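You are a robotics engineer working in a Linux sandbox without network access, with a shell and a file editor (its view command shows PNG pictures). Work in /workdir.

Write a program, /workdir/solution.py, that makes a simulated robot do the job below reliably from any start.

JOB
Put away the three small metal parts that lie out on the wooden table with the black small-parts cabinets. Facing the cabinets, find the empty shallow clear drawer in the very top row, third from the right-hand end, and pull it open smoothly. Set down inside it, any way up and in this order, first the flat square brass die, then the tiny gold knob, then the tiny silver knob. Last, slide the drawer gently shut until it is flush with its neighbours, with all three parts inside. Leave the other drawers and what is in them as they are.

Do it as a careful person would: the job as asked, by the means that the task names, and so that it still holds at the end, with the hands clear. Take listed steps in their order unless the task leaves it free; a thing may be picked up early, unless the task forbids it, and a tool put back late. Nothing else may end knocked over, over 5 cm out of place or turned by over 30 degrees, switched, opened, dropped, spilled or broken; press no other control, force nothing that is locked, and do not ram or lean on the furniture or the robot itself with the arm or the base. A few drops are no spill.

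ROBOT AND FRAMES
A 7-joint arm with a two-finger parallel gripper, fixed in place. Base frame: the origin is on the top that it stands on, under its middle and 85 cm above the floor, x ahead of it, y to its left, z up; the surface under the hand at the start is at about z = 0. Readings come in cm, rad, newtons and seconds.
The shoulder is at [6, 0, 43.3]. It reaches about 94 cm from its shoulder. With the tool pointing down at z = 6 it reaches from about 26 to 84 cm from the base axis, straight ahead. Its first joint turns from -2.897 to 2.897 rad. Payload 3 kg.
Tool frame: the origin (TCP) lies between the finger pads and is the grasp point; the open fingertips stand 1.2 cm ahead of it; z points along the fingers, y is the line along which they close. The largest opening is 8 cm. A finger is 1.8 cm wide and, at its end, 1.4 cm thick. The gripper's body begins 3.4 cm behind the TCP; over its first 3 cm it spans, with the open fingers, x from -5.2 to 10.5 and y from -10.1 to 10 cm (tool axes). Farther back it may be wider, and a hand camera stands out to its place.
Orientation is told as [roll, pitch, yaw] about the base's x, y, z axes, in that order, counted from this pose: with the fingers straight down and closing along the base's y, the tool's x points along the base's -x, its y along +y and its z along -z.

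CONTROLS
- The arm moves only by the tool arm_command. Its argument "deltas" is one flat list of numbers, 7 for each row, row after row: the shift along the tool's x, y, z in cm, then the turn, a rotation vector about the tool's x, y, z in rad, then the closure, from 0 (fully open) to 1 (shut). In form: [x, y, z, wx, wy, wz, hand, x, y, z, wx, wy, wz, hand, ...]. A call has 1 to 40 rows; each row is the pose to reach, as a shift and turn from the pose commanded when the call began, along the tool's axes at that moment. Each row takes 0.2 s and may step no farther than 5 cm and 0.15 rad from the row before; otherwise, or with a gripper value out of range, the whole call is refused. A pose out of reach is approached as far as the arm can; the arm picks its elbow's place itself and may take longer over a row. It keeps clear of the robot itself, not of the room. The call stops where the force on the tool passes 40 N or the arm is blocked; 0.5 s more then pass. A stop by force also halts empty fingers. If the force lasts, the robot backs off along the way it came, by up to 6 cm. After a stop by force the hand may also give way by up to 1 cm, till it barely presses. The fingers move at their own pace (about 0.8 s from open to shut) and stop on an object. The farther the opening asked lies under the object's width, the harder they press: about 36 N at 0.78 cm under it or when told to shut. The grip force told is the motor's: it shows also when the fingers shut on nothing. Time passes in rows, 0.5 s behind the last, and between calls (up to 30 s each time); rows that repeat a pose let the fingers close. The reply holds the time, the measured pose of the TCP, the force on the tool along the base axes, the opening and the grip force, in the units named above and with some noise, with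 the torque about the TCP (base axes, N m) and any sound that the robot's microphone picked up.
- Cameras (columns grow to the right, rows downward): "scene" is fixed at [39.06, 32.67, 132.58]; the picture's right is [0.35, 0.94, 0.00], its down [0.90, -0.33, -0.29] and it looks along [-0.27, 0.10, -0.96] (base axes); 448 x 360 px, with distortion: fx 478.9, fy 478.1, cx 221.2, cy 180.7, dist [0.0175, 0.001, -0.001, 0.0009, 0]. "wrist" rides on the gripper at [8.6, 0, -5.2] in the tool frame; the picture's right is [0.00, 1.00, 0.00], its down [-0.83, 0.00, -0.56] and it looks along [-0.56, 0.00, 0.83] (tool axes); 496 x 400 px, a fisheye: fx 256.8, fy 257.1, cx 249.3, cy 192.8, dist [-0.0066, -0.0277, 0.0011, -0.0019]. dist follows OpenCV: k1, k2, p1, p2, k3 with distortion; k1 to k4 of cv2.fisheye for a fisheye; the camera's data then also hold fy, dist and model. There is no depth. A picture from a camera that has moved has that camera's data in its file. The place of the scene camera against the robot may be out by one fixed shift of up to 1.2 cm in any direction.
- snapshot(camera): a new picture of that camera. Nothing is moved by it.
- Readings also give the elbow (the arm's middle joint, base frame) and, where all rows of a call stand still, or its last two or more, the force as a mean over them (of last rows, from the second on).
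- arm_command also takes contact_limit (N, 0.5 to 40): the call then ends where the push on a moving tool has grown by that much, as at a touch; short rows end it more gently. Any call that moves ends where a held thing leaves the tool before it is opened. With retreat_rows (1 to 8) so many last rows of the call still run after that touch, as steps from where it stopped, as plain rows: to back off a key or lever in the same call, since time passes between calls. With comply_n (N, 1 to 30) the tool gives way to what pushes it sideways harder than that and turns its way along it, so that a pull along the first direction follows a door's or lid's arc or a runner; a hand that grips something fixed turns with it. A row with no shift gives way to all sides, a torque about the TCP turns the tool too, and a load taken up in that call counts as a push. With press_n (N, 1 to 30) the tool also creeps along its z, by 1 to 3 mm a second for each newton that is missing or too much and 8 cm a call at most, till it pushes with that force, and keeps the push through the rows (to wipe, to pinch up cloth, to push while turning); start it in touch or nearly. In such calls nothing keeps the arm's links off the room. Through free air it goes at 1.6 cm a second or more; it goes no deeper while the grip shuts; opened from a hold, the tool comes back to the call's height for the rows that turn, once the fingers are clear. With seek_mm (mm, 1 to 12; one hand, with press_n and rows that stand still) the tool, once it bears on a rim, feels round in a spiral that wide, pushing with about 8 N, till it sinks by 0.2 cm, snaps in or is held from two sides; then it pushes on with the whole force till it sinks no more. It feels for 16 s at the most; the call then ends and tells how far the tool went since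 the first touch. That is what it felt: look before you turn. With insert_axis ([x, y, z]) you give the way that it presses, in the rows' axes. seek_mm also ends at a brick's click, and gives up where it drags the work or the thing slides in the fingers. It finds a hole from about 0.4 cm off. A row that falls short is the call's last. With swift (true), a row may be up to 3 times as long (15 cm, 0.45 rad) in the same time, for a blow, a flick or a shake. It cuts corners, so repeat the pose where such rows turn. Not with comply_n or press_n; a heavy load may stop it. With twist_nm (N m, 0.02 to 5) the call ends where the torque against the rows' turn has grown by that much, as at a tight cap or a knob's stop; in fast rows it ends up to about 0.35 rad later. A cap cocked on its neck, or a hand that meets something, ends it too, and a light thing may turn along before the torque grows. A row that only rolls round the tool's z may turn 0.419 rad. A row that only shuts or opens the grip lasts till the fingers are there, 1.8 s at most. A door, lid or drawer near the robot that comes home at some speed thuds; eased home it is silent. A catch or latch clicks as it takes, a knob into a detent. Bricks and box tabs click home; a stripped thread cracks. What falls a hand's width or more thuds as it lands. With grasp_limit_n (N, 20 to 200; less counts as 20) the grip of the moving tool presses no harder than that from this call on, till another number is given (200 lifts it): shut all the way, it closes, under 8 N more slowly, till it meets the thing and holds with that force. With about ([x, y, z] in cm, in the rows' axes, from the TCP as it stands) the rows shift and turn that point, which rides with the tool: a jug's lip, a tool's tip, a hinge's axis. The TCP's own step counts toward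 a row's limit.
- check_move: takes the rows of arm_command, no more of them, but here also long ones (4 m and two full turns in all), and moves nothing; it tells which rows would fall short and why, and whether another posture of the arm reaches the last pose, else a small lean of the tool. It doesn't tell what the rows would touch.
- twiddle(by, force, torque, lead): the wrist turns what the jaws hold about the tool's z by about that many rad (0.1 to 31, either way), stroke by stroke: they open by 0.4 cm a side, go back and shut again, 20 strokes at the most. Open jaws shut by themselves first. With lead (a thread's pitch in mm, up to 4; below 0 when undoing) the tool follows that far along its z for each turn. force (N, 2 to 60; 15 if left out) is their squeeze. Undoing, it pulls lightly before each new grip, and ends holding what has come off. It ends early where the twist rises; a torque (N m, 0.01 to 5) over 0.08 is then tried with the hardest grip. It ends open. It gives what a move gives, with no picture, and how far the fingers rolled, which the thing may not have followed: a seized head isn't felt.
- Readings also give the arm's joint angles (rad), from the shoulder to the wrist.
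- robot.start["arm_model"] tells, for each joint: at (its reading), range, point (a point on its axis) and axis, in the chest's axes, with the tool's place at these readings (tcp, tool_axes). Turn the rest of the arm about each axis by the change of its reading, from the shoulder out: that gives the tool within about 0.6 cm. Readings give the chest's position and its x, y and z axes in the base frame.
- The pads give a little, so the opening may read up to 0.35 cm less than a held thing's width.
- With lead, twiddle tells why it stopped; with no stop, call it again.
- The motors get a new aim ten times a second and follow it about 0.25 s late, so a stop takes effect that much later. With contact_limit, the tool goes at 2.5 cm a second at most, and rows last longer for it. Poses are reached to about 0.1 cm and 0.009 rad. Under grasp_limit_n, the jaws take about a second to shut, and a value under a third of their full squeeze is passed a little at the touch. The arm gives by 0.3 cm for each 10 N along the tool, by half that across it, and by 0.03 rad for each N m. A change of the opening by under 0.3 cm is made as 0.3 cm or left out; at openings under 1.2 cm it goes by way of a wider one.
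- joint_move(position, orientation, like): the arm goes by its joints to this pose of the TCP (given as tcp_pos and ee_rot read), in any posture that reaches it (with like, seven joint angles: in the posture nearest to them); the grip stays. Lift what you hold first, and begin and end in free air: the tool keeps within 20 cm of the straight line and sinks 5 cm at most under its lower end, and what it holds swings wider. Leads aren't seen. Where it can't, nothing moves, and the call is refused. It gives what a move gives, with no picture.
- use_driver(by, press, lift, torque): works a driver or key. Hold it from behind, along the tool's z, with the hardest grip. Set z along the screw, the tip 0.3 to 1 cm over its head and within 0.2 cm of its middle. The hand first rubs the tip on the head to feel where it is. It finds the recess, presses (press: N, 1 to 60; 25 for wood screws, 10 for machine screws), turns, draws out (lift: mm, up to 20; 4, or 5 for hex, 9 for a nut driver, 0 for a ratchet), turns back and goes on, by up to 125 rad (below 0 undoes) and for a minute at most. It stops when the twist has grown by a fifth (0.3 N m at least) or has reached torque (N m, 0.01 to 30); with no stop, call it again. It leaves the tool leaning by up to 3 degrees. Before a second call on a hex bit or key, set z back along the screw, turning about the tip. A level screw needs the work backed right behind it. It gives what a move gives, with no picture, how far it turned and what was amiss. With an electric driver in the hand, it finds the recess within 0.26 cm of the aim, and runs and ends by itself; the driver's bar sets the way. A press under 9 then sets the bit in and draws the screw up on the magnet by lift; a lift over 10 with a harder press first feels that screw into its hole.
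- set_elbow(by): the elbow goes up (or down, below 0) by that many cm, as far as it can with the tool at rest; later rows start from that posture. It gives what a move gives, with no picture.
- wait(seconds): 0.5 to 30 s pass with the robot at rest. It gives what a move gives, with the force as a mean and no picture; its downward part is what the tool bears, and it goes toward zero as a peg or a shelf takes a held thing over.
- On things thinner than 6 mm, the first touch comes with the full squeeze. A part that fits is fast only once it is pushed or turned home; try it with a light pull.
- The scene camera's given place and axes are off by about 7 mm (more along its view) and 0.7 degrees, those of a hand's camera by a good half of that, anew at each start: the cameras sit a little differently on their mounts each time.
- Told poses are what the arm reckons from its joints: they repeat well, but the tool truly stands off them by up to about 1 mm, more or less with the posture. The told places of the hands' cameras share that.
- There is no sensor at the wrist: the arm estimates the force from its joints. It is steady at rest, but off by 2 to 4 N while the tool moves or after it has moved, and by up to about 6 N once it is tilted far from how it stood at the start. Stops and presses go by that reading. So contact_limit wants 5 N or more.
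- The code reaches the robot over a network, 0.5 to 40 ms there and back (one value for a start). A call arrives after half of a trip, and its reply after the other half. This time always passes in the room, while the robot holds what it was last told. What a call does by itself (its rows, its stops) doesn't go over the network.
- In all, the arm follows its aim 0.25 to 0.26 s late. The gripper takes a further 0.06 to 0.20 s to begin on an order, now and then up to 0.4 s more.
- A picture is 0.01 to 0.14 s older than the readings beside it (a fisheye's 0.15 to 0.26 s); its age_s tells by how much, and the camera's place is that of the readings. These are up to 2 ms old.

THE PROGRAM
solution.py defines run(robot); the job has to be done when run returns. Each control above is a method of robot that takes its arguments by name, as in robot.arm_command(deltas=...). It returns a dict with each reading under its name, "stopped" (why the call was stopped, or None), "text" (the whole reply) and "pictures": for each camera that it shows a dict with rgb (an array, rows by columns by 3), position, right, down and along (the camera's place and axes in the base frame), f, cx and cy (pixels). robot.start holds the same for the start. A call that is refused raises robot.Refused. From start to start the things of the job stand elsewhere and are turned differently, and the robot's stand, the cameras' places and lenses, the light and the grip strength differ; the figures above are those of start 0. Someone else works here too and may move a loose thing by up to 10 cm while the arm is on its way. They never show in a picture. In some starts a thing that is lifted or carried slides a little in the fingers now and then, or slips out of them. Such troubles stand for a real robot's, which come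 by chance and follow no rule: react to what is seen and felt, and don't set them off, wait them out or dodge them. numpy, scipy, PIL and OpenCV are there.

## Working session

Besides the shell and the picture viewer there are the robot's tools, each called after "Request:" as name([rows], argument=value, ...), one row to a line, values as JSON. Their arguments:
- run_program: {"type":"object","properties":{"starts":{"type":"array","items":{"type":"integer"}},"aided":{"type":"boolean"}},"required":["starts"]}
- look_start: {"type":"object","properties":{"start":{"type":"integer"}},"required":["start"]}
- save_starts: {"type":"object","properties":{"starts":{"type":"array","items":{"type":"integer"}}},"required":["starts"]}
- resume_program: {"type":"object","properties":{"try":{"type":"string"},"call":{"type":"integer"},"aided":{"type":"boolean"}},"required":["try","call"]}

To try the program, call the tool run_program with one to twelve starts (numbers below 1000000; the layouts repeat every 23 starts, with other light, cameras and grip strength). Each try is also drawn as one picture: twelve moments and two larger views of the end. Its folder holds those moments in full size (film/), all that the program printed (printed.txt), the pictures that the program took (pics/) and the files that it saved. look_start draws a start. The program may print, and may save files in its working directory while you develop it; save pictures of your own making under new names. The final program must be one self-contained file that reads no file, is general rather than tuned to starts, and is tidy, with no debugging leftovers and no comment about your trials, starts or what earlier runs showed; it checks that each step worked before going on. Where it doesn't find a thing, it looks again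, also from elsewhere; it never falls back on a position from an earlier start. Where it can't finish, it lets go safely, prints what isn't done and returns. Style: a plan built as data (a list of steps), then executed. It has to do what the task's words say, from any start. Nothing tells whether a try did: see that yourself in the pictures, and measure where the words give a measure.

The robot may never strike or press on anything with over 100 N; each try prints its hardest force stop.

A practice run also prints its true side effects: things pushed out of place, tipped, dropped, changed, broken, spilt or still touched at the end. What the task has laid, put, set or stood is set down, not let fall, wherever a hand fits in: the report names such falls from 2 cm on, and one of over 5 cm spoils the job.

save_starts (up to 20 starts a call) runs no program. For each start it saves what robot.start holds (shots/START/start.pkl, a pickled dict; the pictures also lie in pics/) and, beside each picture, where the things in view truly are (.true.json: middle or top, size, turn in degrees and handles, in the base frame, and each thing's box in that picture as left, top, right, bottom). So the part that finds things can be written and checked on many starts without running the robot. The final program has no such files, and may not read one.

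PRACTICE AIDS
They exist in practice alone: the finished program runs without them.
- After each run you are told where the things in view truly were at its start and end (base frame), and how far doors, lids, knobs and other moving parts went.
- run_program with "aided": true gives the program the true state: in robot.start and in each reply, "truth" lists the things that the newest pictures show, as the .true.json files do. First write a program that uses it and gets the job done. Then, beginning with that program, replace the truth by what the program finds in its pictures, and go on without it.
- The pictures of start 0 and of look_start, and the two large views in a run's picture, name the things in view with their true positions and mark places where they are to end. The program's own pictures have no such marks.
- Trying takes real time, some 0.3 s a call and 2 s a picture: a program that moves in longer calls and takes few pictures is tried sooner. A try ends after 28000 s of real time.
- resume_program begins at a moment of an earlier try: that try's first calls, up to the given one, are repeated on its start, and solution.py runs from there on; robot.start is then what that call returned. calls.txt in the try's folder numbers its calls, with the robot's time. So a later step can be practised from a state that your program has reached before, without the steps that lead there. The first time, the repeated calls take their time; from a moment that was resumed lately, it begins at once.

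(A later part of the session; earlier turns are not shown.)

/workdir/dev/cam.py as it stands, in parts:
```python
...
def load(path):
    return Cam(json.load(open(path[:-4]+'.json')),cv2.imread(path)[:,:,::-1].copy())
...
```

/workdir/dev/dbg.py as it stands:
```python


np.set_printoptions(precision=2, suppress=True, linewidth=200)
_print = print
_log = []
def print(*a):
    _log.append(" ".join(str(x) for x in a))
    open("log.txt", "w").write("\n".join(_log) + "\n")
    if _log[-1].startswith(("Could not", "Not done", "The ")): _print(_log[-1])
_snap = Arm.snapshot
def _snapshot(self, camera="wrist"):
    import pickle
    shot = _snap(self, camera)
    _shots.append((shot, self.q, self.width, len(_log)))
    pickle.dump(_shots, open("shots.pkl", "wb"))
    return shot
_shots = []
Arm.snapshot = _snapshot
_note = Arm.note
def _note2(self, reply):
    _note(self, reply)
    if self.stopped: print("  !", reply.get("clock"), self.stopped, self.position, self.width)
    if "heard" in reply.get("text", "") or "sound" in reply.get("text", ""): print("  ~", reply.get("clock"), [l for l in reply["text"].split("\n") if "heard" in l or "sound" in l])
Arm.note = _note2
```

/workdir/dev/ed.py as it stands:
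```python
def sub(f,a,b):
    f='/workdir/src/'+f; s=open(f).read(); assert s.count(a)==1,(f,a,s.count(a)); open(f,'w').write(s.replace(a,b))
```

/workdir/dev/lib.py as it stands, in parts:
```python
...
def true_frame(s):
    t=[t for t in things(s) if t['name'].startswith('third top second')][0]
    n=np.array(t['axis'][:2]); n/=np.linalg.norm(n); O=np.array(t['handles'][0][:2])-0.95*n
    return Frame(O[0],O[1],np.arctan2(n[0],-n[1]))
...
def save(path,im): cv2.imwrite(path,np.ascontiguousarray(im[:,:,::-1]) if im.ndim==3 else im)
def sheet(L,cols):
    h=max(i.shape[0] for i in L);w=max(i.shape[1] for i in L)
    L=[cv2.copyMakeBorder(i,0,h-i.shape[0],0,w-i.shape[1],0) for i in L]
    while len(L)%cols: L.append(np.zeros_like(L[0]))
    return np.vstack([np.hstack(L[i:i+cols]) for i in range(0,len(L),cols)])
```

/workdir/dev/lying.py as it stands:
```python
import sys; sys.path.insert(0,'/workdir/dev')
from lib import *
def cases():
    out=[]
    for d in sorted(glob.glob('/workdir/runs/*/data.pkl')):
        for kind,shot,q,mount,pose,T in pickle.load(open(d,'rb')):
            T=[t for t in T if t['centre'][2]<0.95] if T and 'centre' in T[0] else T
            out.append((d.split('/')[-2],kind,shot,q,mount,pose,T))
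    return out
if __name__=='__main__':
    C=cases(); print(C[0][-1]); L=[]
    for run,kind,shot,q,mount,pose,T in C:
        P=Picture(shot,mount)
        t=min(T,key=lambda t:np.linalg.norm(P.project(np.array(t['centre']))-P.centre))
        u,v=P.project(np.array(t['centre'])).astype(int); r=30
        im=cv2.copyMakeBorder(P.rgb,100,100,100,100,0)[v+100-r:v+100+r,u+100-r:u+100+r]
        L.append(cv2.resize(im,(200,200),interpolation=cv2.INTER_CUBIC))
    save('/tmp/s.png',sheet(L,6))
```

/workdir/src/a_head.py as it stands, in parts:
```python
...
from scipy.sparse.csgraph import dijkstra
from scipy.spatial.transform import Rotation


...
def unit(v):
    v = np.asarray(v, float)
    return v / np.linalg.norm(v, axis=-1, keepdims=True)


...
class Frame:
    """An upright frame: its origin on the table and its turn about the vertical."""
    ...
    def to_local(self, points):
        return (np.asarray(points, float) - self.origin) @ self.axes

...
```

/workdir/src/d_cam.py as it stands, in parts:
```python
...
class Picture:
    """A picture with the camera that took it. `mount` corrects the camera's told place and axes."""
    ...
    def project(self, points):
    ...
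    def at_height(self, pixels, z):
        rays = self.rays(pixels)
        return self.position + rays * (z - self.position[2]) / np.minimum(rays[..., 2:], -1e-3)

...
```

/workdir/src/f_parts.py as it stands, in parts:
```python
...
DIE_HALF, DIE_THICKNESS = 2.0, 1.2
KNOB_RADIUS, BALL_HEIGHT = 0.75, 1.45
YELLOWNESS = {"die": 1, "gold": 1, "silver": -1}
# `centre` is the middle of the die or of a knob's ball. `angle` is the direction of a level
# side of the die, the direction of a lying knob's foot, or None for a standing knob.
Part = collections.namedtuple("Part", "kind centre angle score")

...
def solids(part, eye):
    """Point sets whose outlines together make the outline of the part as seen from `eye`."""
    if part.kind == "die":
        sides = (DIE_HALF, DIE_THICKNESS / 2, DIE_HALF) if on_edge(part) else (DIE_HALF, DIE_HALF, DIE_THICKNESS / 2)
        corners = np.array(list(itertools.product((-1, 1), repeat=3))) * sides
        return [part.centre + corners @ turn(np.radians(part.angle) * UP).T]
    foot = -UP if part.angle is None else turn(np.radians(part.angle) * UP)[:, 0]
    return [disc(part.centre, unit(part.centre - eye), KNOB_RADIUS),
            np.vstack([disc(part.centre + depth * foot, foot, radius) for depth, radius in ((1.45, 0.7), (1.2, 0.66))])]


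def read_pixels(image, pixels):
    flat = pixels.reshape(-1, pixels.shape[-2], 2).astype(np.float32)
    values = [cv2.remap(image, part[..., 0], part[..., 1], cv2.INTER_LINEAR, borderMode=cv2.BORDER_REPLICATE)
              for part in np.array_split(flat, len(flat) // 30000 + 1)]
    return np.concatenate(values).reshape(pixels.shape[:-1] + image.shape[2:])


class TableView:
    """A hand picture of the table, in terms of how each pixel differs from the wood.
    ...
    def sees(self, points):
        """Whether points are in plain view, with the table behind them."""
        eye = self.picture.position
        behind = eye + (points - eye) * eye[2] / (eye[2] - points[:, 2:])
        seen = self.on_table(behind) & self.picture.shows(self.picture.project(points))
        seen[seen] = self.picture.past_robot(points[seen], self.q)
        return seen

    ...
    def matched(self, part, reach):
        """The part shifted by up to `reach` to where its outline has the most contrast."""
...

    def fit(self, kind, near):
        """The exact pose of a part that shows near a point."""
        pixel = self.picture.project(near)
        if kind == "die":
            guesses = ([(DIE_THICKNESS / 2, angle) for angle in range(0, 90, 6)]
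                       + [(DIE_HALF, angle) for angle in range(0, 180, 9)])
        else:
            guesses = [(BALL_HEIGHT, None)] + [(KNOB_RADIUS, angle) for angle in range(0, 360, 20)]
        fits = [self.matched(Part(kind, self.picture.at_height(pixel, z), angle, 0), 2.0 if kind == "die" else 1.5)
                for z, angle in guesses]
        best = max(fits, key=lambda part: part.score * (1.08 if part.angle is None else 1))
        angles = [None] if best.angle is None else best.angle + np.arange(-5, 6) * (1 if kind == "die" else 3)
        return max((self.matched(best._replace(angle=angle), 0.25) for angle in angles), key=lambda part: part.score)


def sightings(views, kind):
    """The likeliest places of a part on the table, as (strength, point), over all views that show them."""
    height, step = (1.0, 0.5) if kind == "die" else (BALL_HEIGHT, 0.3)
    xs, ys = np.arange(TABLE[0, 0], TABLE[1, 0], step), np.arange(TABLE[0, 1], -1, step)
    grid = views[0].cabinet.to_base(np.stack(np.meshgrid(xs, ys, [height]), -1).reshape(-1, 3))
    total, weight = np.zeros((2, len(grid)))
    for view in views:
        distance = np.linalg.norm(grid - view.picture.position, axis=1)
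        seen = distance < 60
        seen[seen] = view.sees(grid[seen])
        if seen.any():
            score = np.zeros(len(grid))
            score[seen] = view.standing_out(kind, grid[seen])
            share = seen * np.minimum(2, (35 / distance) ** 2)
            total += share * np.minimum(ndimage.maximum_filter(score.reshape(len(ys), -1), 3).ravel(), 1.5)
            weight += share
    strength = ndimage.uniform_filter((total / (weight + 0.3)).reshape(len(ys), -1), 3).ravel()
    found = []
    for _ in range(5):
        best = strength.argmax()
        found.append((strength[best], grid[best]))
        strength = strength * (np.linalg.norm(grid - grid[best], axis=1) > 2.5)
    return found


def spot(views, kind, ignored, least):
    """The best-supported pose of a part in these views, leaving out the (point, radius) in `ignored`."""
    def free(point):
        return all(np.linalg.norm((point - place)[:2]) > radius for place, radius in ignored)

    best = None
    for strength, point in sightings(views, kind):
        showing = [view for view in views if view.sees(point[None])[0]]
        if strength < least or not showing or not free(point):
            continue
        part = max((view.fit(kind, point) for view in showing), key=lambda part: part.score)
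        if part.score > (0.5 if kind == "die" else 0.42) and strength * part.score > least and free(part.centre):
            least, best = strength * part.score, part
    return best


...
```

View /tmp/s.png

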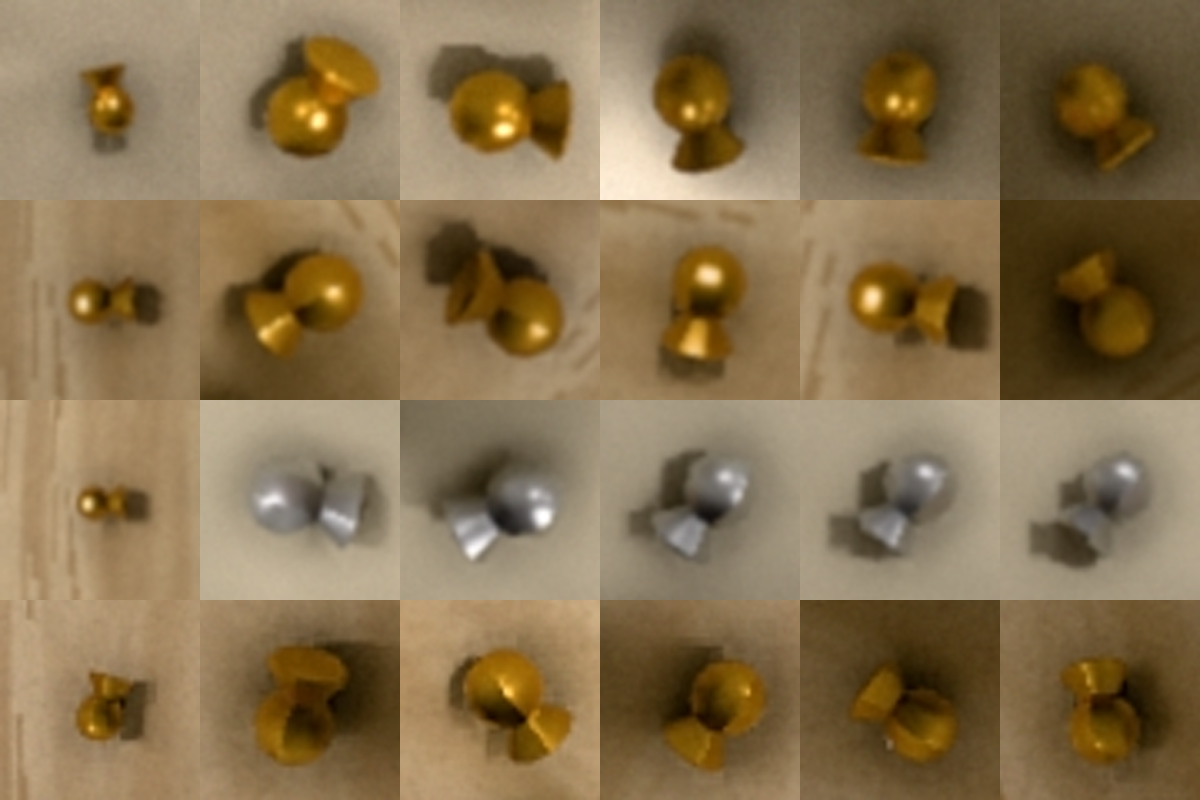

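```bash
cd /workdir && python3 - <<'EOF'
import sys
sys.path.insert(0,'dev')
from ed import sub
sub('f_parts.py','''((1.45, 0.7), (1.2, 0.66))''','''((1.45, 0.72), (0.8, 0.32))''')
sub('f_parts.py','''    def fit(self, kind, near):''','''    def filling(self, part):
        """How much more of a knob's outline is filled with its colour than with the table's (cm2)."""
        picture = self.picture
        scale = picture.focal[0] / np.linalg.norm(part.centre - picture.position)
        offsets = np.stack(np.meshgrid(*[np.arange(-2.2, 2.21, 0.1)] * 2), -1).reshape(-1, 2)
        pixels, radius = picture.project(part.centre) + scale * offsets, np.linalg.norm(offsets, axis=1)
        yellow = YELLOWNESS[part.kind] * read_pixels(self.looks, pixels[None])[0, :, 0]
        ball, table = np.median(yellow[radius < KNOB_RADIUS]), np.median(yellow[radius > 1.9])
        likeness = np.clip((yellow - table) / max(ball - table, 0.1), 0, 1) - 0.5
        inside = np.zeros(len(pixels), bool)
        for solid in solids(part, picture.position):
            edges = ConvexHull(picture.project(solid)).equations
            inside |= (pixels @ edges[:, :2].T + edges[:, 2]).max(1) < 0
        return 0.01 * likeness[inside].sum()

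    def fit(self, kind, near):''')
sub('a_head.py','''from scipy.spatial.transform import Rotation
''','''from scipy.spatial import ConvexHull
from scipy.spatial.transform import Rotation
''')
EOF
cat > dev/cls.py <<'EOF'
import sys,re; sys.path.insert(0,'/workdir/dev')
from lib import *
from lying import cases
from multiprocessing import Pool
def all_cases():
    out=[]
    for run,kind,shot,q,mount,pose,T in cases():
        P=Picture(shot,mount); t=min(T,key=lambda t:np.linalg.norm(P.project(np.array(t['centre']))-P.centre))
        out.append((run,kind,shot,q,mount,pose,np.array(t['centre']),True))
    for d in sorted(glob.glob('/workdir/runs/01[5-9]_*')+glob.glob('/workdir/runs/02[6-8]_*')):
        if not os.path.exists(d+'/shots.pkl') or not os.path.exists(d+'/log.txt'): continue
        S=pickle.load(open(d+'/shots.pkl','rb')); log=open(d+'/log.txt').read()
        m=re.findall(r'refit \[(.*?)\] \[(.*?)\]',log)
        if not m: continue
        pose,mount=[np.array(x.split(),float) for x in m[-1]]
        for k,x,y,z in re.findall(r"close .*?kind='(gold|silver)', centre=array\(\[\s*(\S+?)\s*,\s*(\S+?)\s*,\s*(\S+?)\s*\]",log):
            c=np.array([x,y,z],float)
            for i,s in enumerate(S):
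                P=Picture(s[0],mount)
                if np.linalg.norm(P.position-c)<21 and np.linalg.norm(P.project(c)-P.centre)<110 and not any(o[0]==(d[-12:],i) for o in out):
                    ly=('028_start2' in d and 'start20' not in d and i==34) or ('027_start20' in d and k=='silver' and c[0]<50)
                    out.append(((d[-12:],i),k,s[0],s[1],mount,pose,c,ly)); break
    return out
def one(c):
    run,kind,shot,q,mount,pose,near,ly=c
    V=TableView(Picture(shot,mount),q,Frame(*pose)); px=V.picture.project(near)
    fits=[V.matched(Part(kind,V.picture.at_height(px,z),a,0),1.5) for z,a in [(BALL_HEIGHT,None)]+[(KNOB_RADIUS,a) for a in range(0,360,20)]]
    fill=[V.filling(p) for p in fits]
    i=1+int(np.argmax([p.score+0.3*f for p,f in zip(fits,fill)][1:]))
    b=V.fit(kind,near)
    return f'{str(run):22} {kind:6} ly={ly:d} d={np.linalg.norm(V.picture.position-near):.0f} stand {fits[0].score:.2f} {fill[0]:.2f} | lying {fits[i].score:.2f} {fill[i]:.2f} a={fits[i].angle:3d} | diff {fits[i].score-fits[0].score:+.2f} {fill[i]-fill[0]:+.2f} | fit {b.angle} {b.centre} {"WRONG" if (b.angle is not None)!=ly else ""}'
if __name__=='__main__':
    with Pool(4) as p: print('\n'.join(p.map(one,all_cases())))
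EOF
python3 dev/cls.py
```

```text
029_start1             gold   ly=1 d=27 stand 0.87 0.65 | lying 0.90 0.84 a=240 | diff +0.03 +0.19 | fit None [ 36.95 -33.92   1.45] WRONG
029_start1             gold   ly=1 d=16 stand 0.71 0.71 | lying 0.88 1.05 a=240 | diff +0.17 +0.34 | fit 237 [ 37.   -33.84   0.75] 
029_start1             gold   ly=1 d=16 stand 0.58 0.25 | lying 0.91 0.79 a=240 | diff +0.33 +0.54 | fit 237 [ 36.95 -33.88   0.75] 
029_start1             gold   ly=1 d=17 stand 0.76 0.62 | lying 0.93 0.86 a=240 | diff +0.18 +0.24 | fit 234 [ 37.03 -33.91   0.75] 
029_start1             gold   ly=1 d=17 stand 0.87 0.65 | lying 0.86 0.85 a=240 | diff -0.02 +0.20 | fit None [ 37.06 -33.85   1.45] WRONG
029_start1             gold   ly=1 d=18 stand 0.80 0.64 | lying 0.80 0.76 a=240 | diff -0.00 +0.12 | fit None [ 36.96 -33.91   1.45] WRONG
029_start3             gold   ly=1 d=28 stand 0.81 0.57 | lying 0.78 0.91 a=100 | diff -0.02 +0.34 | fit None [48.79 11.    1.45] WRONG
029_start3             gold   ly=1 d=17 stand 0.54 0.77 | lying 0.83 1.11 a=100 | diff +0.29 +0.34 | fit 94 [48.82 10.94  0.75] 
029_start3             gold   ly=1 d=16 stand 0.55 0.33 | lying 0.79 0.80 a=100 | diff +0.24 +0.47 | fit 94 [48.85 10.91  0.75] 
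029_start3             gold   ly=1 d=18 stand 0.72 0.70 | lying 0.82 0.96 a=100 | diff +0.10 +0.25 | fit 94 [48.8  10.99  0.75] 
029_start3             gold   ly=1 d=18 stand 0.85 0.58 | lying 0.77 0.97 a=100 | diff -0.07 +0.38 | fit None [48.79 11.07  1.45] WRONG
029_start3             gold   ly=1 d=19 stand 0.69 0.56 | lying 0.77 0.87 a=100 | diff +0.08 +0.31 | fit 94 [48.85 10.93  0.75] 
029_start3             silver ly=1 d=38 stand 0.44 -0.94 | lying 0.46 -1.25 a=280 | diff +0.02 -0.31 | fit None [48.8  12.68  1.45] WRONG
029_start3             silver ly=1 d=16 stand 0.31 0.42 | lying 0.38 0.96 a=120 | diff +0.07 +0.54 | fit 123 [60.76  2.14  0.75] 
029_start3             silver ly=1 d=17 stand 0.40 0.52 | lying 0.47 0.94 a=120 | diff +0.07 +0.42 | fit 120 [60.64  2.05  0.75] 
029_start3             silver ly=1 d=17 stand 0.40 0.38 | lying 0.43 1.04 a=120 | diff +0.03 +0.65 | fit 123 [60.76  2.08  0.75] 
029_start3             silver ly=1 d=18 stand 0.40 0.37 | lying 0.45 0.88 a=120 | diff +0.04 +0.51 | fit 117 [60.69  2.06  0.75] 
029_start3             silver ly=1 d=18 stand 0.36 0.30 | lying 0.30 0.99 a=340 | diff -0.05 +0.68 | fit None [60.47  2.66  1.45] WRONG
029_start9             gold   ly=1 d=28 stand 0.81 0.63 | lying 0.83 0.85 a=200 | diff +0.02 +0.22 | fit None [27.63 44.36  1.45] WRONG
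029_start9             gold   ly=1 d=16 stand 0.72 0.88 | lying 0.75 0.94 a=200 | diff +0.03 +0.06 | fit None [27.17 44.04  1.45] WRONG
029_start9             gold   ly=1 d=17 stand 0.61 0.70 | lying 0.86 0.98 a=200 | diff +0.25 +0.28 | fit 209 [27.58 44.07  0.75] 
029_start9             gold   ly=1 d=18 stand 0.75 0.57 | lying 0.82 0.90 a=200 | diff +0.07 +0.32 | fit 206 [27.79 43.99  0.75] 
029_start9             gold   ly=1 d=18 stand 0.80 0.59 | lying 0.77 0.90 a=200 | diff -0.04 +0.31 | fit None [27.86 44.26  1.45] WRONG
029_start9             gold   ly=1 d=19 stand 0.69 0.59 | lying 0.79 0.93 a=200 | diff +0.10 +0.34 | fit 206 [27.79 44.28  0.75] 
('s/015_start0', 7)    gold   ly=0 d=16 stand 0.76 0.79 | lying 0.65 0.82 a= 60 | diff -0.11 +0.03 | fit None [25.64 11.92  1.45] 
('s/015_start0', 5)    gold   ly=0 d=18 stand 0.31 0.02 | lying 0.35 0.51 a= 80 | diff +0.04 +0.48 | fit 3 [28.43 20.84  0.75] WRONG
('s/015_start0', 11)   silver ly=0 d=16 stand 0.74 0.62 | lying 0.62 0.70 a= 60 | diff -0.11 +0.08 | fit None [41.02 40.79  1.45] 
('s/015_start1', 8)    gold   ly=0 d=15 stand 0.87 0.81 | lying 0.77 0.72 a=340 | diff -0.11 -0.09 | fit None [ 31.38 -27.7    1.45] 
('s/015_start1', 10)   silver ly=0 d=17 stand 0.66 0.54 | lying 0.46 0.29 a= 60 | diff -0.20 -0.25 | fit None [  7.58 -20.11   1.45] 
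('/015_start12', 8)    gold   ly=0 d=17 stand 0.92 0.67 | lying 0.64 0.42 a=  0 | diff -0.28 -0.24 | fit None [  0.2  -21.84   1.45] 
('/015_start12', 10)   silver ly=0 d=15 stand 0.73 0.70 | lying 0.68 0.73 a= 80 | diff -0.05 +0.03 | fit None [ 11.05 -22.12   1.45] 
('/015_start18', 8)    gold   ly=0 d=15 stand 0.81 0.86 | lying 0.57 0.69 a= 40 | diff -0.24 -0.18 | fit None [31.22  4.51  1.45] 
('/015_start18', 10)   silver ly=0 d=16 stand 0.59 0.12 | lying 0.48 -0.14 a=100 | diff -0.11 -0.26 | fit None [36.49 12.13  1.45] 
('s/015_start9', 7)    gold   ly=0 d=18 stand 0.92 0.68 | lying 0.64 0.46 a=140 | diff -0.28 -0.22 | fit None [22.41 19.11  1.45] 
('s/015_start9', 9)    silver ly=0 d=18 stand 0.71 0.48 | lying 0.46 0.96 a=240 | diff -0.25 +0.48 | fit None [20.17 13.97  1.45] 
('s/026_start6', 6)    silver ly=0 d=19 stand 0.71 0.78 | lying 0.71 0.89 a=  0 | diff -0.00 +0.11 | fit None [11.28 10.55  1.45] 
('s/026_start6', 12)   gold   ly=0 d=15 stand 0.84 0.78 | lying 0.55 0.82 a=280 | diff -0.29 +0.05 | fit None [39.78 11.73  1.45] 
('s/026_start6', 14)   silver ly=0 d=14 stand 0.67 0.45 | lying 0.53 0.61 a= 40 | diff -0.14 +0.16 | fit None [30.01  5.94  1.45] 
('s/026_start7', 7)    gold   ly=0 d=19 stand 0.64 0.69 | lying 0.50 1.22 a=300 | diff -0.14 +0.53 | fit None [11.15 -8.29  1.45] 
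('s/026_start7', 10)   silver ly=0 d=19 stand 0.70 0.81 | lying 0.70 0.90 a=180 | diff -0.00 +0.08 | fit None [16.14  4.05  1.45] 
('s/026_start7', 16)   gold   ly=0 d=16 stand 0.79 0.74 | lying 0.69 0.79 a=180 | diff -0.10 +0.05 | fit None [33.18 -3.93  1.45] 
('s/026_start7', 17)   gold   ly=0 d=14 stand 0.68 0.43 | lying 0.57 0.77 a=  0 | diff -0.11 +0.34 | fit None [33.18 -3.91  1.45] 
('s/026_start7', 19)   silver ly=0 d=16 stand 0.63 0.45 | lying 0.52 0.61 a=280 | diff -0.12 +0.16 | fit None [23.95  3.59  1.45] 
('/027_start20', 17)   gold   ly=0 d=16 stand 0.69 0.48 | lying 0.39 1.09 a=  0 | diff -0.30 +0.61 | fit None [13.76  9.99  1.45] 
('/027_start20', 15)   gold   ly=0 d=16 stand 0.26 -0.11 | lying 0.28 0.41 a=200 | diff +0.02 +0.52 | fit 271 [29.14 13.67  0.75] WRONG
('/027_start20', 20)   gold   ly=0 d=15 stand 0.79 0.77 | lying 0.61 0.78 a= 20 | diff -0.18 +0.01 | fit None [30.3  13.94  1.45] 
('/027_start20', 24)   silver ly=0 d=15 stand 0.71 0.54 | lying 0.64 0.83 a= 40 | diff -0.07 +0.29 | fit None [53.99 11.92  1.45] 
('/027_start20', 26)   silver ly=1 d=14 stand 0.54 0.41 | lying 0.59 0.77 a=220 | diff +0.05 +0.36 | fit 223 [49.57  9.04  0.75] 
('/028_start19', 6)    gold   ly=0 d=20 stand 0.72 0.96 | lying 0.61 1.02 a=340 | diff -0.11 +0.06 | fit None [11.31 -7.8   1.45] 
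('/028_start19', 12)   gold   ly=0 d=15 stand 0.70 0.57 | lying 0.58 0.80 a=340 | diff -0.12 +0.23 | fit None [38.2   2.46  1.45] 
('/028_start19', 5)    silver ly=0 d=18 stand 0.64 0.44 | lying 0.43 0.79 a=200 | diff -0.22 +0.35 | fit None [31.14 -8.17  1.45] 
('s/028_start2', 6)    gold   ly=0 d=18 stand 0.14 -0.22 | lying 0.14 0.63 a=100 | diff -0.01 +0.84 | fit None [30.49  6.05  1.45] 
('s/028_start2', 12)   gold   ly=0 d=20 stand 0.83 0.74 | lying 0.54 0.60 a=280 | diff -0.29 -0.14 | fit None [30.8   4.48  1.45] 
('s/028_start2', 32)   silver ly=0 d=18 stand 0.62 0.44 | lying 0.60 0.73 a=260 | diff -0.03 +0.29 | fit None [17.03 11.37  1.45] 
('s/028_start2', 34)   silver ly=1 d=17 stand 0.66 0.55 | lying 0.66 0.85 a=180 | diff +0.01 +0.31 | fit None [21.35 11.16  1.45] WRONG
('s/028_start5', 10)   gold   ly=0 d=16 stand 0.77 0.69 | lying 0.64 0.79 a=  0 | diff -0.13 +0.10 | fit None [53.95 -6.71  1.45] 
('s/028_start5', 12)   silver ly=0 d=16 stand 0.70 0.60 | lying 0.68 0.80 a=  0 | diff -0.02 +0.20 | fit None [53.37  2.67  1.45] 
('/028_start66', 17)   gold   ly=0 d=17 stand 0.81 0.51 | lying 0.57 0.31 a=260 | diff -0.23 -0.21 | fit None [16.84  9.57  1.45] 
('/028_start66', 19)   silver ly=0 d=16 stand 0.67 0.56 | lying 0.64 0.76 a= 40 | diff -0.02 +0.20 | fit None [54.18 11.74  1.45] 
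```

```bash
cd /workdir && cat > /tmp/v.py <<'EOF'
import sys; sys.path.insert(0,'/workdir/dev')
from cls import *
L=[]
for c in all_cases():
    run,kind,shot,q,mount,pose,near,ly=c
    if isinstance(run,str) and run!='029_start3': continue
    if isinstance(run,str) and kind=='gold': continue
    V=TableView(Picture(shot,mount),q,Frame(*pose)); u,v=V.picture.project(near).astype(int); r=32
    crop=lambda im: cv2.resize(cv2.copyMakeBorder(im,100,100,100,100,0)[v+100-r:v+100+r,u+100-r:u+100+r],(128,128),interpolation=cv2.INTER_CUBIC)
    y=V.looks[...,0]*YELLOWNESS[kind]
    a=crop(V.picture.rgb); b=crop(np.dstack([np.clip(100+y*80,0,255).astype(np.uint8)]*3))
    cv2.putText(a,str(run[0][-7:])+' '+str(run[1]),(2,12),0,0.4,(255,255,0),1)
    L.append(np.hstack([a,b]))
save('/tmp/s.png',sheet(L,5))
EOF
python3 /tmp/v.py
```

```text
(no output)
```

View /tmp/s.png

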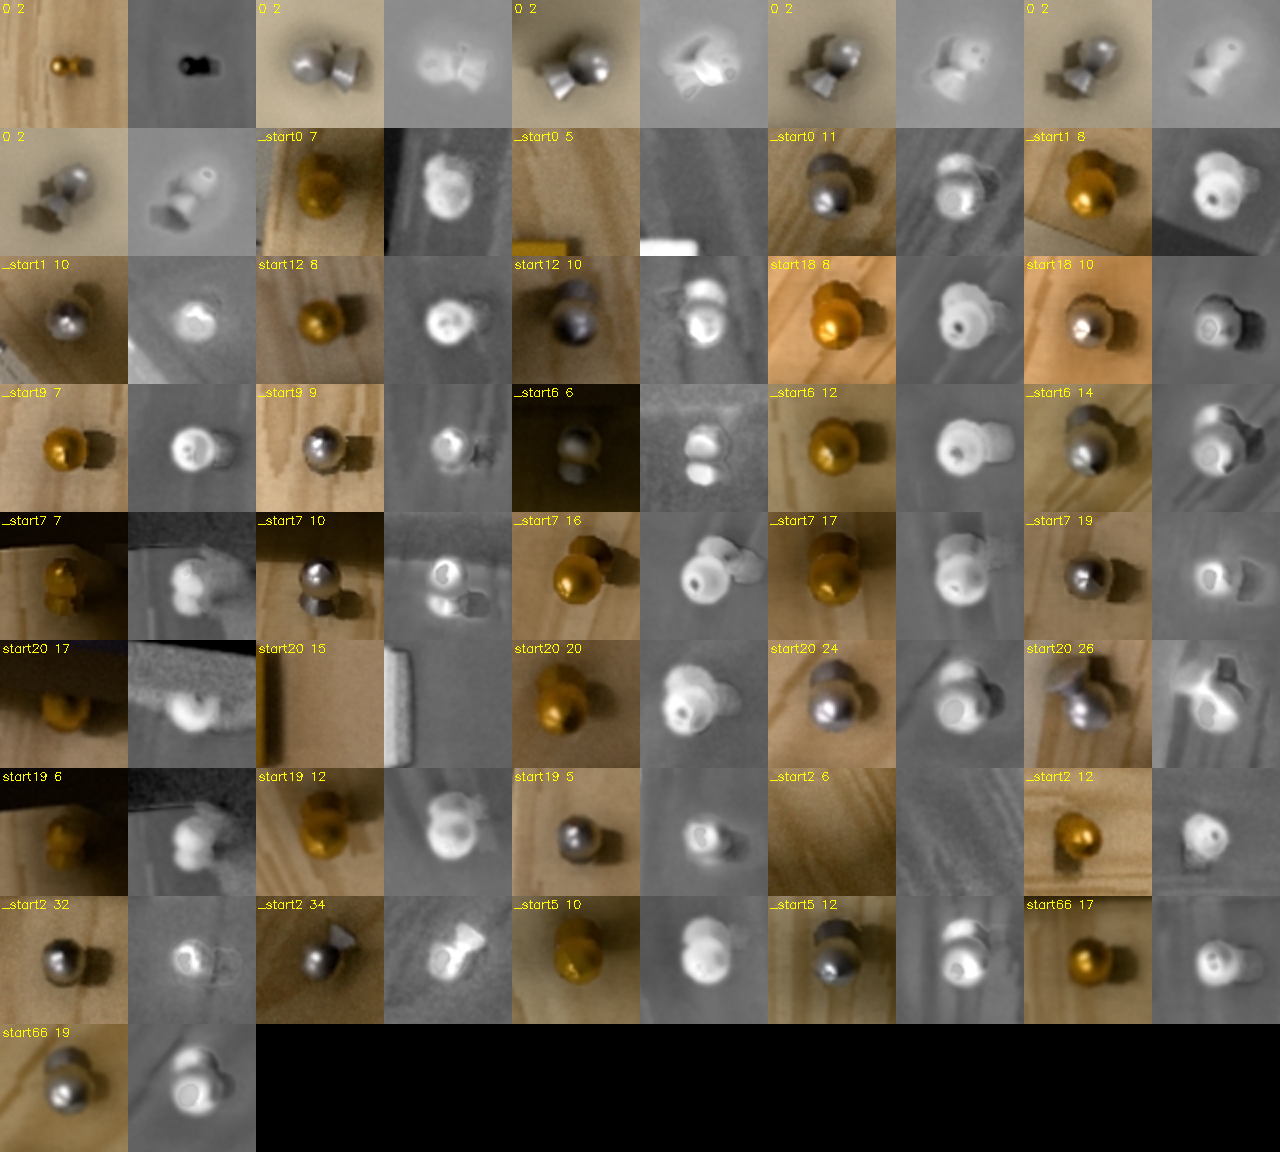

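```bash
cd /workdir && cat > dev/cls2.py <<'EOF'
import sys,re; sys.path.insert(0,'/workdir/dev')
from lib import *
from lying import cases
from multiprocessing import Pool
def all_cases():
    out=[]; first={}
    for run,kind,shot,q,mount,pose,T in cases():
        P=Picture(shot,mount); t=min(T,key=lambda t:np.linalg.norm(P.project(np.array(t['centre']))-P.centre))
        if (run,kind) not in first: first[run,kind]=(shot,q); continue
        out.append((run,kind,(shot,q),[first[run,kind]],mount,pose,np.array(t['centre']),True))
    for d in sorted(glob.glob('/workdir/runs/01[5-9]_*')+glob.glob('/workdir/runs/02[6-8]_*')+glob.glob('/workdir/runs/03*')):
        if not os.path.exists(d+'/shots.pkl') or not os.path.exists(d+'/log.txt'): continue
        S=pickle.load(open(d+'/shots.pkl','rb')); log=open(d+'/log.txt').read()
        m=re.findall(r'refit \[(.*?)\] \[(.*?)\]',log)
        if not m: continue
        pose,mount=[np.array(x.split(),float) for x in m[-1]]
        used=set()
        for k,x,y,z in re.findall(r"close .*?kind='(gold|silver)', centre=array\(\[\s*(\S+?)\s*,\s*(\S+?)\s*,\s*(\S+?)\s*\]",log):
            c=np.array([x,y,z],float)
            for i,s in enumerate(S):
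                P=Picture(s[0],mount)
                if i not in used and np.linalg.norm(P.position-c)<21 and np.linalg.norm(P.project(c)-P.centre)<110:
                    if TableView(P,s[1],Frame(*pose)).matched(Part(k,c,None,0),0.2).score<0.45: continue
                    used.add(i)
                    ly=('028_start2' in d and 'start20' not in d and i==34) or ('027_start20' in d and k=='silver' and c[0]<50)
                    out.append(((d[-12:],i),k,s[:2],[t[:2] for t in S[2:i]][::-1],mount,pose,c,ly)); break
    return out
def one(c):
    run,kind,(shot,q),earlier,mount,pose,near,ly=c
    V=TableView(Picture(shot,mount),q,Frame(*pose)); px=V.picture.project(near)
    fits=[V.matched(Part(kind,V.picture.at_height(px,z),a,0),1.5) for z,a in [(BALL_HEIGHT,None)]+[(KNOB_RADIUS,a) for a in range(0,360,20)]]
    fits=[V.matched(p,0.15) for p in fits]
    for s,qq in earlier:
        W=TableView(Picture(s,mount),qq,Frame(*pose)); dist=np.linalg.norm(W.picture.position-near)
        if dist<45 and W.sees(near[None])[0] and (isinstance(run,str) or W.matched(Part(kind,near,None,0),0.7).score>0.5): break
    else: return f'{run} no witness'
    wit=[W.matched(p,0.005*dist).score for p in fits]
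    i=1+int(np.argmax([p.score+w for p,w in zip(fits,wit)][1:]))
    ang=np.degrees(np.arccos(unit(V.picture.position-near)@unit(W.picture.position-near)))
    return f'{str(run):22} {kind:6} ly={ly:d} wd={dist:.0f} ang={ang:.0f} stand {fits[0].score:.2f} {wit[0]:.2f} | lying {fits[i].score:.2f} {wit[i]:.2f} a={fits[i].angle:3d} | diff {fits[i].score-fits[0].score:+.2f} {wit[i]-wit[0]:+.2f} sum {fits[i].score-fits[0].score+wit[i]-wit[0]:+.2f}'
if __name__=='__main__':
    with Pool(4) as p: print('\n'.join(p.map(one,all_cases())))
EOF
python3 dev/cls2.py
```

```text
029_start1             gold   ly=1 wd=27 ang=34 stand 0.72 0.78 | lying 0.93 0.91 a=240 | diff +0.21 +0.13 sum +0.34
029_start1             gold   ly=1 wd=27 ang=35 stand 0.60 0.78 | lying 0.92 0.91 a=240 | diff +0.32 +0.12 sum +0.44
029_start1             gold   ly=1 wd=27 ang=18 stand 0.78 0.88 | lying 0.94 0.91 a=240 | diff +0.15 +0.03 sum +0.18
029_start1             gold   ly=1 wd=27 ang=4 stand 0.90 0.88 | lying 0.87 0.91 a=240 | diff -0.03 +0.03 sum +0.00
029_start1             gold   ly=1 wd=27 ang=9 stand 0.81 0.88 | lying 0.82 0.91 a=240 | diff +0.01 +0.03 sum +0.04
029_start3             gold   ly=1 wd=28 ang=33 stand 0.56 0.72 | lying 0.83 0.80 a=100 | diff +0.27 +0.08 sum +0.35
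029_start3             gold   ly=1 wd=28 ang=31 stand 0.57 0.53 | lying 0.80 0.80 a=100 | diff +0.23 +0.27 sum +0.50
029_start3             gold   ly=1 wd=28 ang=17 stand 0.73 0.80 | lying 0.84 0.80 a=100 | diff +0.11 -0.00 sum +0.11
029_start3             gold   ly=1 wd=28 ang=3 stand 0.86 0.80 | lying 0.79 0.80 a=100 | diff -0.07 -0.00 sum -0.08
029_start3             gold   ly=1 wd=28 ang=13 stand 0.69 0.80 | lying 0.76 0.79 a=100 | diff +0.07 -0.00 sum +0.07
029_start3 no witness
029_start3 no witness
029_start3 no witness
029_start3 no witness
029_start3 no witness
029_start9             gold   ly=1 wd=28 ang=31 stand 0.71 0.64 | lying 0.77 0.83 a=200 | diff +0.06 +0.19 sum +0.25
029_start9             gold   ly=1 wd=28 ang=33 stand 0.62 0.63 | lying 0.87 0.73 a=200 | diff +0.25 +0.10 sum +0.35
029_start9             gold   ly=1 wd=28 ang=14 stand 0.76 0.70 | lying 0.82 0.72 a=200 | diff +0.05 +0.02 sum +0.07
029_start9             gold   ly=1 wd=28 ang=3 stand 0.78 0.74 | lying 0.77 0.81 a=200 | diff -0.01 +0.07 sum +0.06
029_start9             gold   ly=1 wd=28 ang=15 stand 0.71 0.77 | lying 0.80 0.83 a=200 | diff +0.09 +0.05 sum +0.14
('s/015_start0', 7)    gold   ly=0 wd=20 ang=67 stand 0.79 0.89 | lying 0.66 0.60 a=240 | diff -0.13 -0.29 sum -0.42
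('s/015_start0', 9)    gold   ly=0 wd=20 ang=60 stand 0.88 0.87 | lying 0.63 0.61 a=280 | diff -0.25 -0.27 sum -0.51
('s/015_start0', 11)   silver ly=0 wd=36 ang=41 stand 0.76 0.57 | lying 0.63 0.34 a=260 | diff -0.13 -0.23 sum -0.36
('s/015_start1', 8)    gold   ly=0 wd=30 ang=51 stand 0.87 0.86 | lying 0.71 0.49 a=340 | diff -0.16 -0.37 sum -0.53
('s/015_start1', 10)   silver ly=0 wd=20 ang=37 stand 0.66 0.75 | lying 0.42 0.51 a= 20 | diff -0.24 -0.24 sum -0.48
('/015_start12', 8)    gold   ly=0 wd=27 ang=51 stand 0.93 0.81 | lying 0.51 0.72 a=120 | diff -0.41 -0.09 sum -0.51
('/015_start12', 10)   silver ly=0 wd=20 ang=42 stand 0.74 0.77 | lying 0.42 0.54 a=160 | diff -0.31 -0.23 sum -0.55
('/015_start18', 8)    gold   ly=0 wd=28 ang=69 stand 0.84 0.84 | lying 0.49 0.65 a=160 | diff -0.36 -0.19 sum -0.55
('/015_start18', 10)   silver ly=0 wd=21 ang=40 stand 0.59 0.79 | lying 0.42 0.58 a= 40 | diff -0.17 -0.21 sum -0.38
('s/015_start9', 7)    gold   ly=0 wd=23 ang=39 stand 0.93 0.81 | lying 0.61 0.42 a=120 | diff -0.32 -0.38 sum -0.70
('s/015_start9', 9)    silver ly=0 wd=18 ang=5 stand 0.71 0.71 | lying 0.58 0.60 a=300 | diff -0.13 -0.10 sum -0.24
('s/026_start6', 6)    silver ly=0 wd=43 ang=8 stand 0.73 0.95 | lying 0.72 0.90 a=  0 | diff -0.01 -0.05 sum -0.06
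('s/026_start6', 12)   gold   ly=0 wd=28 ang=14 stand 0.84 0.71 | lying 0.54 0.50 a=260 | diff -0.31 -0.22 sum -0.52
('s/026_start6', 14)   silver ly=0 wd=17 ang=63 stand 0.67 0.64 | lying 0.53 0.51 a=220 | diff -0.15 -0.13 sum -0.28
('s/026_start7', 7)    gold   ly=0 wd=45 ang=20 stand 0.66 0.63 | lying 0.62 0.55 a=  0 | diff -0.04 -0.08 sum -0.12
('s/026_start7', 10)   silver ly=0 wd=40 ang=7 stand 0.72 0.75 | lying 0.72 0.73 a=  0 | diff +0.00 -0.01 sum -0.01
('s/026_start7', 16) no witness
('s/026_start7', 17)   gold   ly=0 wd=16 ang=7 stand 0.69 0.81 | lying 0.57 0.73 a=180 | diff -0.12 -0.08 sum -0.20
('s/026_start7', 19)   silver ly=0 wd=14 ang=28 stand 0.65 0.62 | lying 0.51 0.35 a=280 | diff -0.13 -0.27 sum -0.40
('/027_start20', 17)   gold   ly=0 wd=42 ang=26 stand 0.69 0.69 | lying 0.47 0.59 a=260 | diff -0.21 -0.10 sum -0.32
('/027_start20', 20)   gold   ly=0 wd=26 ang=34 stand 0.81 0.69 | lying 0.59 0.39 a=200 | diff -0.22 -0.30 sum -0.52
('/027_start20', 22)   gold   ly=0 wd=26 ang=34 stand 0.83 0.79 | lying 0.58 0.41 a=200 | diff -0.25 -0.38 sum -0.63
('/027_start20', 24)   silver ly=0 wd=38 ang=10 stand 0.71 0.62 | lying 0.61 0.57 a=220 | diff -0.10 -0.05 sum -0.14
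('/027_start20', 26)   silver ly=1 wd=29 ang=35 stand 0.54 0.46 | lying 0.60 0.63 a=220 | diff +0.06 +0.17 sum +0.23
('/028_start19', 6)    gold   ly=0 wd=30 ang=15 stand 0.72 0.72 | lying 0.64 0.74 a=  0 | diff -0.08 +0.01 sum -0.07
('/028_start19', 12)   gold   ly=0 wd=19 ang=21 stand 0.73 0.68 | lying 0.55 0.38 a=340 | diff -0.18 -0.30 sum -0.48
('/028_start19', 5)    silver ly=0 wd=36 ang=23 stand 0.66 0.71 | lying 0.47 0.67 a= 20 | diff -0.19 -0.04 sum -0.23
('s/028_start2', 12)   gold   ly=0 wd=28 ang=17 stand 0.85 0.84 | lying 0.57 0.62 a= 80 | diff -0.28 -0.22 sum -0.51
('s/028_start2', 17)   gold   ly=0 wd=28 ang=7 stand 0.87 0.87 | lying 0.70 0.59 a= 80 | diff -0.18 -0.28 sum -0.45
('s/028_start2', 32)   silver ly=0 wd=16 ang=33 stand 0.66 0.81 | lying 0.52 0.50 a=280 | diff -0.14 -0.31 sum -0.45
('s/028_start2', 34)   silver ly=1 wd=27 ang=4 stand 0.66 0.71 | lying 0.68 0.66 a=180 | diff +0.02 -0.06 sum -0.04
('s/028_start5', 10)   gold   ly=0 wd=37 ang=44 stand 0.77 0.93 | lying 0.64 0.46 a=180 | diff -0.13 -0.48 sum -0.61
('s/028_start5', 12)   silver ly=0 wd=17 ang=27 stand 0.70 0.85 | lying 0.52 0.68 a=220 | diff -0.18 -0.17 sum -0.35
('/028_start66', 17)   gold   ly=0 wd=22 ang=28 stand 0.81 0.69 | lying 0.53 0.59 a= 60 | diff -0.28 -0.10 sum -0.38
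('/028_start66', 19)   silver ly=0 wd=39 ang=11 stand 0.67 0.61 | lying 0.61 0.54 a=220 | diff -0.06 -0.07 sum -0.13
```

```bash
cd /workdir && python3 - <<'EOF'
import sys
sys.path.insert(0,'dev')
from ed import sub
s=open('src/f_parts.py').read()
a=s.index('    def filling(self, part):'); b=s.index('def sightings(')
s=s[:a]+'''    def support(self, part):
        """A fitted pose's score, put right for what the view favours.

        From straight above, a bare ball fits a lying knob's outline nearly as well as the whole knob does.
        From the side, a lying knob can be made to fit the foot of a standing one.
        """
        if part.kind == "die" or part.angle is None:
            return part.score
        return part.score + (0.08 if unit(self.picture.position - part.centre)[2] > 0.93 else -0.03)

    def fit(self, kind, near, witnesses):
        """The exact pose of a part that shows near a point. Other views of it help to tell how it lies."""
        def overall_support(part):
            checks = [(view, 0.005 * np.linalg.norm(view.picture.position - near)) for view in witnesses]
            return self.support(part) + sum(view.support(view.matched(part, slack)) for view, slack in checks)

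        pixel = self.picture.project(near)
        if kind == "die":
            guesses = ([(DIE_THICKNESS / 2, angle) for angle in range(0, 90, 6)]
                       + [(DIE_HALF, angle) for angle in range(0, 180, 9)])
        else:
            guesses = [(BALL_HEIGHT, None)] + [(KNOB_RADIUS, angle) for angle in range(0, 360, 20)]
        parts = [Part(kind, self.picture.at_height(pixel, z), angle, 0, self) for z, angle in guesses]
        parts = [self.matched(self.matched(part, 2.0 if kind == "die" else 1.5), 0.15) for part in parts]
        best = max(parts, key=overall_support)
        angles = [None] if best.angle is None else best.angle + np.arange(-5, 6) * (1 if kind == "die" else 3)
        return max((self.matched(best._replace(angle=angle), 0.25) for angle in angles), key=lambda part: part.score)


'''+s[b:]
open('src/f_parts.py','w').write(s)
sub('a_head.py','''from scipy.spatial import ConvexHull
''','')
sub('f_parts.py','''# side of the die, the direction of a lying knob's foot, or None for a standing knob.
Part = collections.namedtuple("Part", "kind centre angle score")''','''# side of the die, the direction of a lying knob's foot, or None for a standing knob. `score` tells
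# how well that outline fits in `view`.
Part = collections.namedtuple("Part", "kind centre angle score view")''')
sub('f_parts.py','''def spot(views, kind, ignored, least):
    """The best-supported pose of a part in these views, leaving out the (point, radius) in `ignored`."""
''','''def spot(views, kind, ignored, least, earlier=None):
    """The best-supported pose of a part in these views, leaving out the (point, radius) in `ignored`.

    The view of an `earlier` sighting at the same place serves as a second witness.
    """
''')
sub('f_parts.py','''        part = max((view.fit(kind, point) for view in showing), key=lambda part: part.score)
''','''        nearest, *witnesses = sorted(showing, key=lambda view: np.linalg.norm(view.picture.position - point))
        if earlier and np.linalg.norm((earlier.centre - point)[:2]) < 1.6:
            witnesses = [earlier.view]
        part = nearest.fit(kind, point, witnesses[:1])
''')
EOF
cat >> dev/dbg.py <<'EOF'
TableView.__repr__ = lambda self: ""
EOF
cat > /tmp/t.py <<'EOF'
import sys,time; sys.path.insert(0,'/workdir/dev')
from lying import *
TableView.__repr__=lambda s:''
S=pickle.load(open('/workdir/runs/029_start3/shots.pkl','rb'))
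C=[c for c in cases() if c[0]=='029_start3' and c[1]=='silver']
mount,pose=C[0][4],C[0][5]
for shot,q in [s[:2] for s in S[2:]]+[c[2:4] for c in C]:
    V=TableView(Picture(shot,mount),q,Frame(*pose)); near=np.array([60.5,2.4,1.0])
    if not V.sees(near[None])[0]: continue
    t=time.process_time(); sg=sightings([V],'silver'); 
    print(np.round(V.picture.position),[(round(float(a),2),np.round(p[:2]).tolist()) for a,p in sg[:3]], V.fit('silver',near,[])[1:4], round(time.process_time()-t,1))
P=pickle.load(open('/workdir/dev/parts.pkl','rb'))
for s in P: print(s,[np.round(true_frame(s).to_local(t[1])[:2]).tolist() for t in P[s]])
EOF
python3 /tmp/t.py; dev/log.sh 029_start3 | cut -c1-200
```

```text
[48.  5. 37.] [(0.66, [26.0, 9.0]), (0.32, [38.0, -4.0]), (0.26, [41.0, -2.0])] (array([61.33,  1.42,  0.75]), np.int64(14), np.float32(0.028497385)) 0.2
[60.  0. 31.] [(0.67, [27.0, 8.0]), (0.37, [39.0, -4.0]), (0.22, [25.0, 9.0])] (array([61.97,  1.49,  0.75]), np.int64(23), np.float32(0.031800013)) 0.3
[60.  2. 29.] [(0.61, [61.0, 2.0]), (0.25, [39.0, -4.0]), (0.18, [41.0, -2.0])] (array([60.74,  2.02,  0.75]), np.int64(126), np.float32(0.43558633)) 0.2
[48.  5. 37.] [(0.54, [60.0, 2.0]), (0.32, [38.0, -4.0]), (0.25, [40.0, -2.0])] (array([60.96,  1.81,  0.75]), np.int64(123), np.float32(0.3691216)) 0.2
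[60.  0. 31.] [(0.74, [61.0, 2.0]), (0.34, [39.0, -4.0]), (0.15, [13.0, -8.0])] (array([60.71,  2.04,  0.75]), np.int64(123), np.float32(0.43146294)) 0.2
[54. -6. 35.] [(0.65, [60.0, 2.0]), (0.4, [38.0, -4.0]), (0.32, [41.0, -2.0])] (array([60.69,  2.04,  0.75]), np.int64(123), np.float32(0.4559564)) 0.2
[54. -4. 15.] [(0.81, [60.0, 2.0]), (0.2, [69.0, 22.0]), (0.17, [68.0, 17.0])] (array([60.78,  2.13,  0.75]), np.int64(123), np.float32(0.3852018)) 0.2
[70.  3. 15.] [(0.88, [61.0, 2.0]), (0.37, [37.0, -5.0]), (0.27, [40.0, -6.0])] (array([60.65,  2.05,  0.75]), np.int64(120), np.float32(0.47606334)) 0.2
[65.  1. 18.] [(0.75, [61.0, 2.0]), (0.23, [56.0, -4.0]), (0.16, [50.0, 9.0])] (array([60.71,  2.05,  0.75]), np.int64(120), np.float32(0.4320321)) 0.2
[61.  2. 19.] [(0.79, [61.0, 3.0]), (0.18, [56.0, 7.0]), (0.15, [56.0, -5.0])] (array([60.69,  2.06,  0.75]), np.int64(117), np.float32(0.4596513)) 0.2
[57.  4. 19.] [(0.52, [61.0, 2.0]), (0.2, [56.0, 7.0]), (0.16, [58.0, -5.0])] (array([60.54,  1.81,  0.75]), np.int64(111), np.float32(0.37764582)) 0.2
0 [[-13.0, -40.0], [-23.0, -42.0], [8.0, -32.0]]
1 [[0.0, -36.0], [12.0, -29.0], [-11.0, -41.0]]
2 [[-4.0, -32.0], [1.0, -34.0], [-21.0, -21.0]]
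3 [[-2.0, -36.0], [-11.0, -38.0], [-14.0, -23.0]]
4 [[6.0, -33.0], [18.0, -22.0], [6.0, -38.0]]
5 [[-17.0, -31.0], [4.0, -39.0], [3.0, -30.0]]
6 [[-9.0, -38.0], [10.0, -20.0], [-19.0, -21.0]]
7 [[7.0, -23.0], [-19.0, -40.0], [-14.0, -28.0]]
8 [[-11.0, -41.0], [3.0, -36.0], [1.0, -22.0]]
9 [[-12.0, -23.0], [-21.0, -34.0], [-26.0, -36.0]]
10 [[15.0, -41.0], [2.0, -25.0], [-13.0, -40.0]]
11 [[-3.0, -36.0], [12.0, -31.0], [-11.0, -30.0]]
12 [[10.0, -23.0], [-8.0, -32.0], [-8.0, -21.0]]
13 [[3.0, -27.0], [-9.0, -21.0], [10.0, -25.0]]
14 [[-12.0, -30.0], [-8.0, -23.0], [-14.0, -24.0]]
15 [[8.0, -32.0], [-4.0, -37.0], [10.0, -23.0]]
16 [[-13.0, -31.0], [5.0, -40.0], [9.0, -29.0]]
17 [[-14.0, -25.0], [-2.0, -32.0], [-6.0, -21.0]]
18 [[23.0, -41.0], [6.0, -28.0], [11.0, -20.0]]
19 [[-1.0, -33.0], [-19.0, -40.0], [1.0, -40.0]]
20 [[-1.0, -34.0], [24.0, -20.0]]
21 [[-6.0, -24.0], [13.0, -25.0], [10.0, -29.0]]
22 [[-6.0, -24.0], [3.0, -24.0], [-12.0, -24.0]]
== 029_start3
refit [40.15 31.96  0.  ] [ 0.15 -0.14 -0.59  0.01 -0.01 -0.  ] 84
seen {'die': 'die', ([38.17, -3.67,  0.6 ]), angle=(38), score=(0.84)), 'gold': 'gold', ([29.41, -6.42,  1.45]), angle=None, score=(0.89)), 'silver': 'silver', ([25.77,  8.65,  1.45]), angle=None, sco
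close Grasp(heading=(502.15), tilt=0, skew=0, reach=0.5) 'gold', ([29.47, -6.33,  1.45]), angle=None, score=(0.90))
grip 1.44 None [29.48 -6.31  2.02] [29.47 -6.33  1.95]
lift 1.44 None
lowered [-0.04 -0.01  0.46] 1.44 None
found 1 'gold', ([48.79, 10.99,  1.45]), angle=None, score=(0.81))
close Grasp(heading=(-133.87), tilt=0, skew=0, reach=0.5) 'silver', ([25.85,  8.73,  1.45]), angle=None, score=(0.72))
grip 1.37 None [25.82  8.72  1.98] [25.85  8.73  1.95]
lift 1.37 None
lowered [ 0.02 -0.04  0.46] 1.37 None
found faintly 'silver', ([60.61,  2.75,  1.45]), angle=None, score=(0.46))
```

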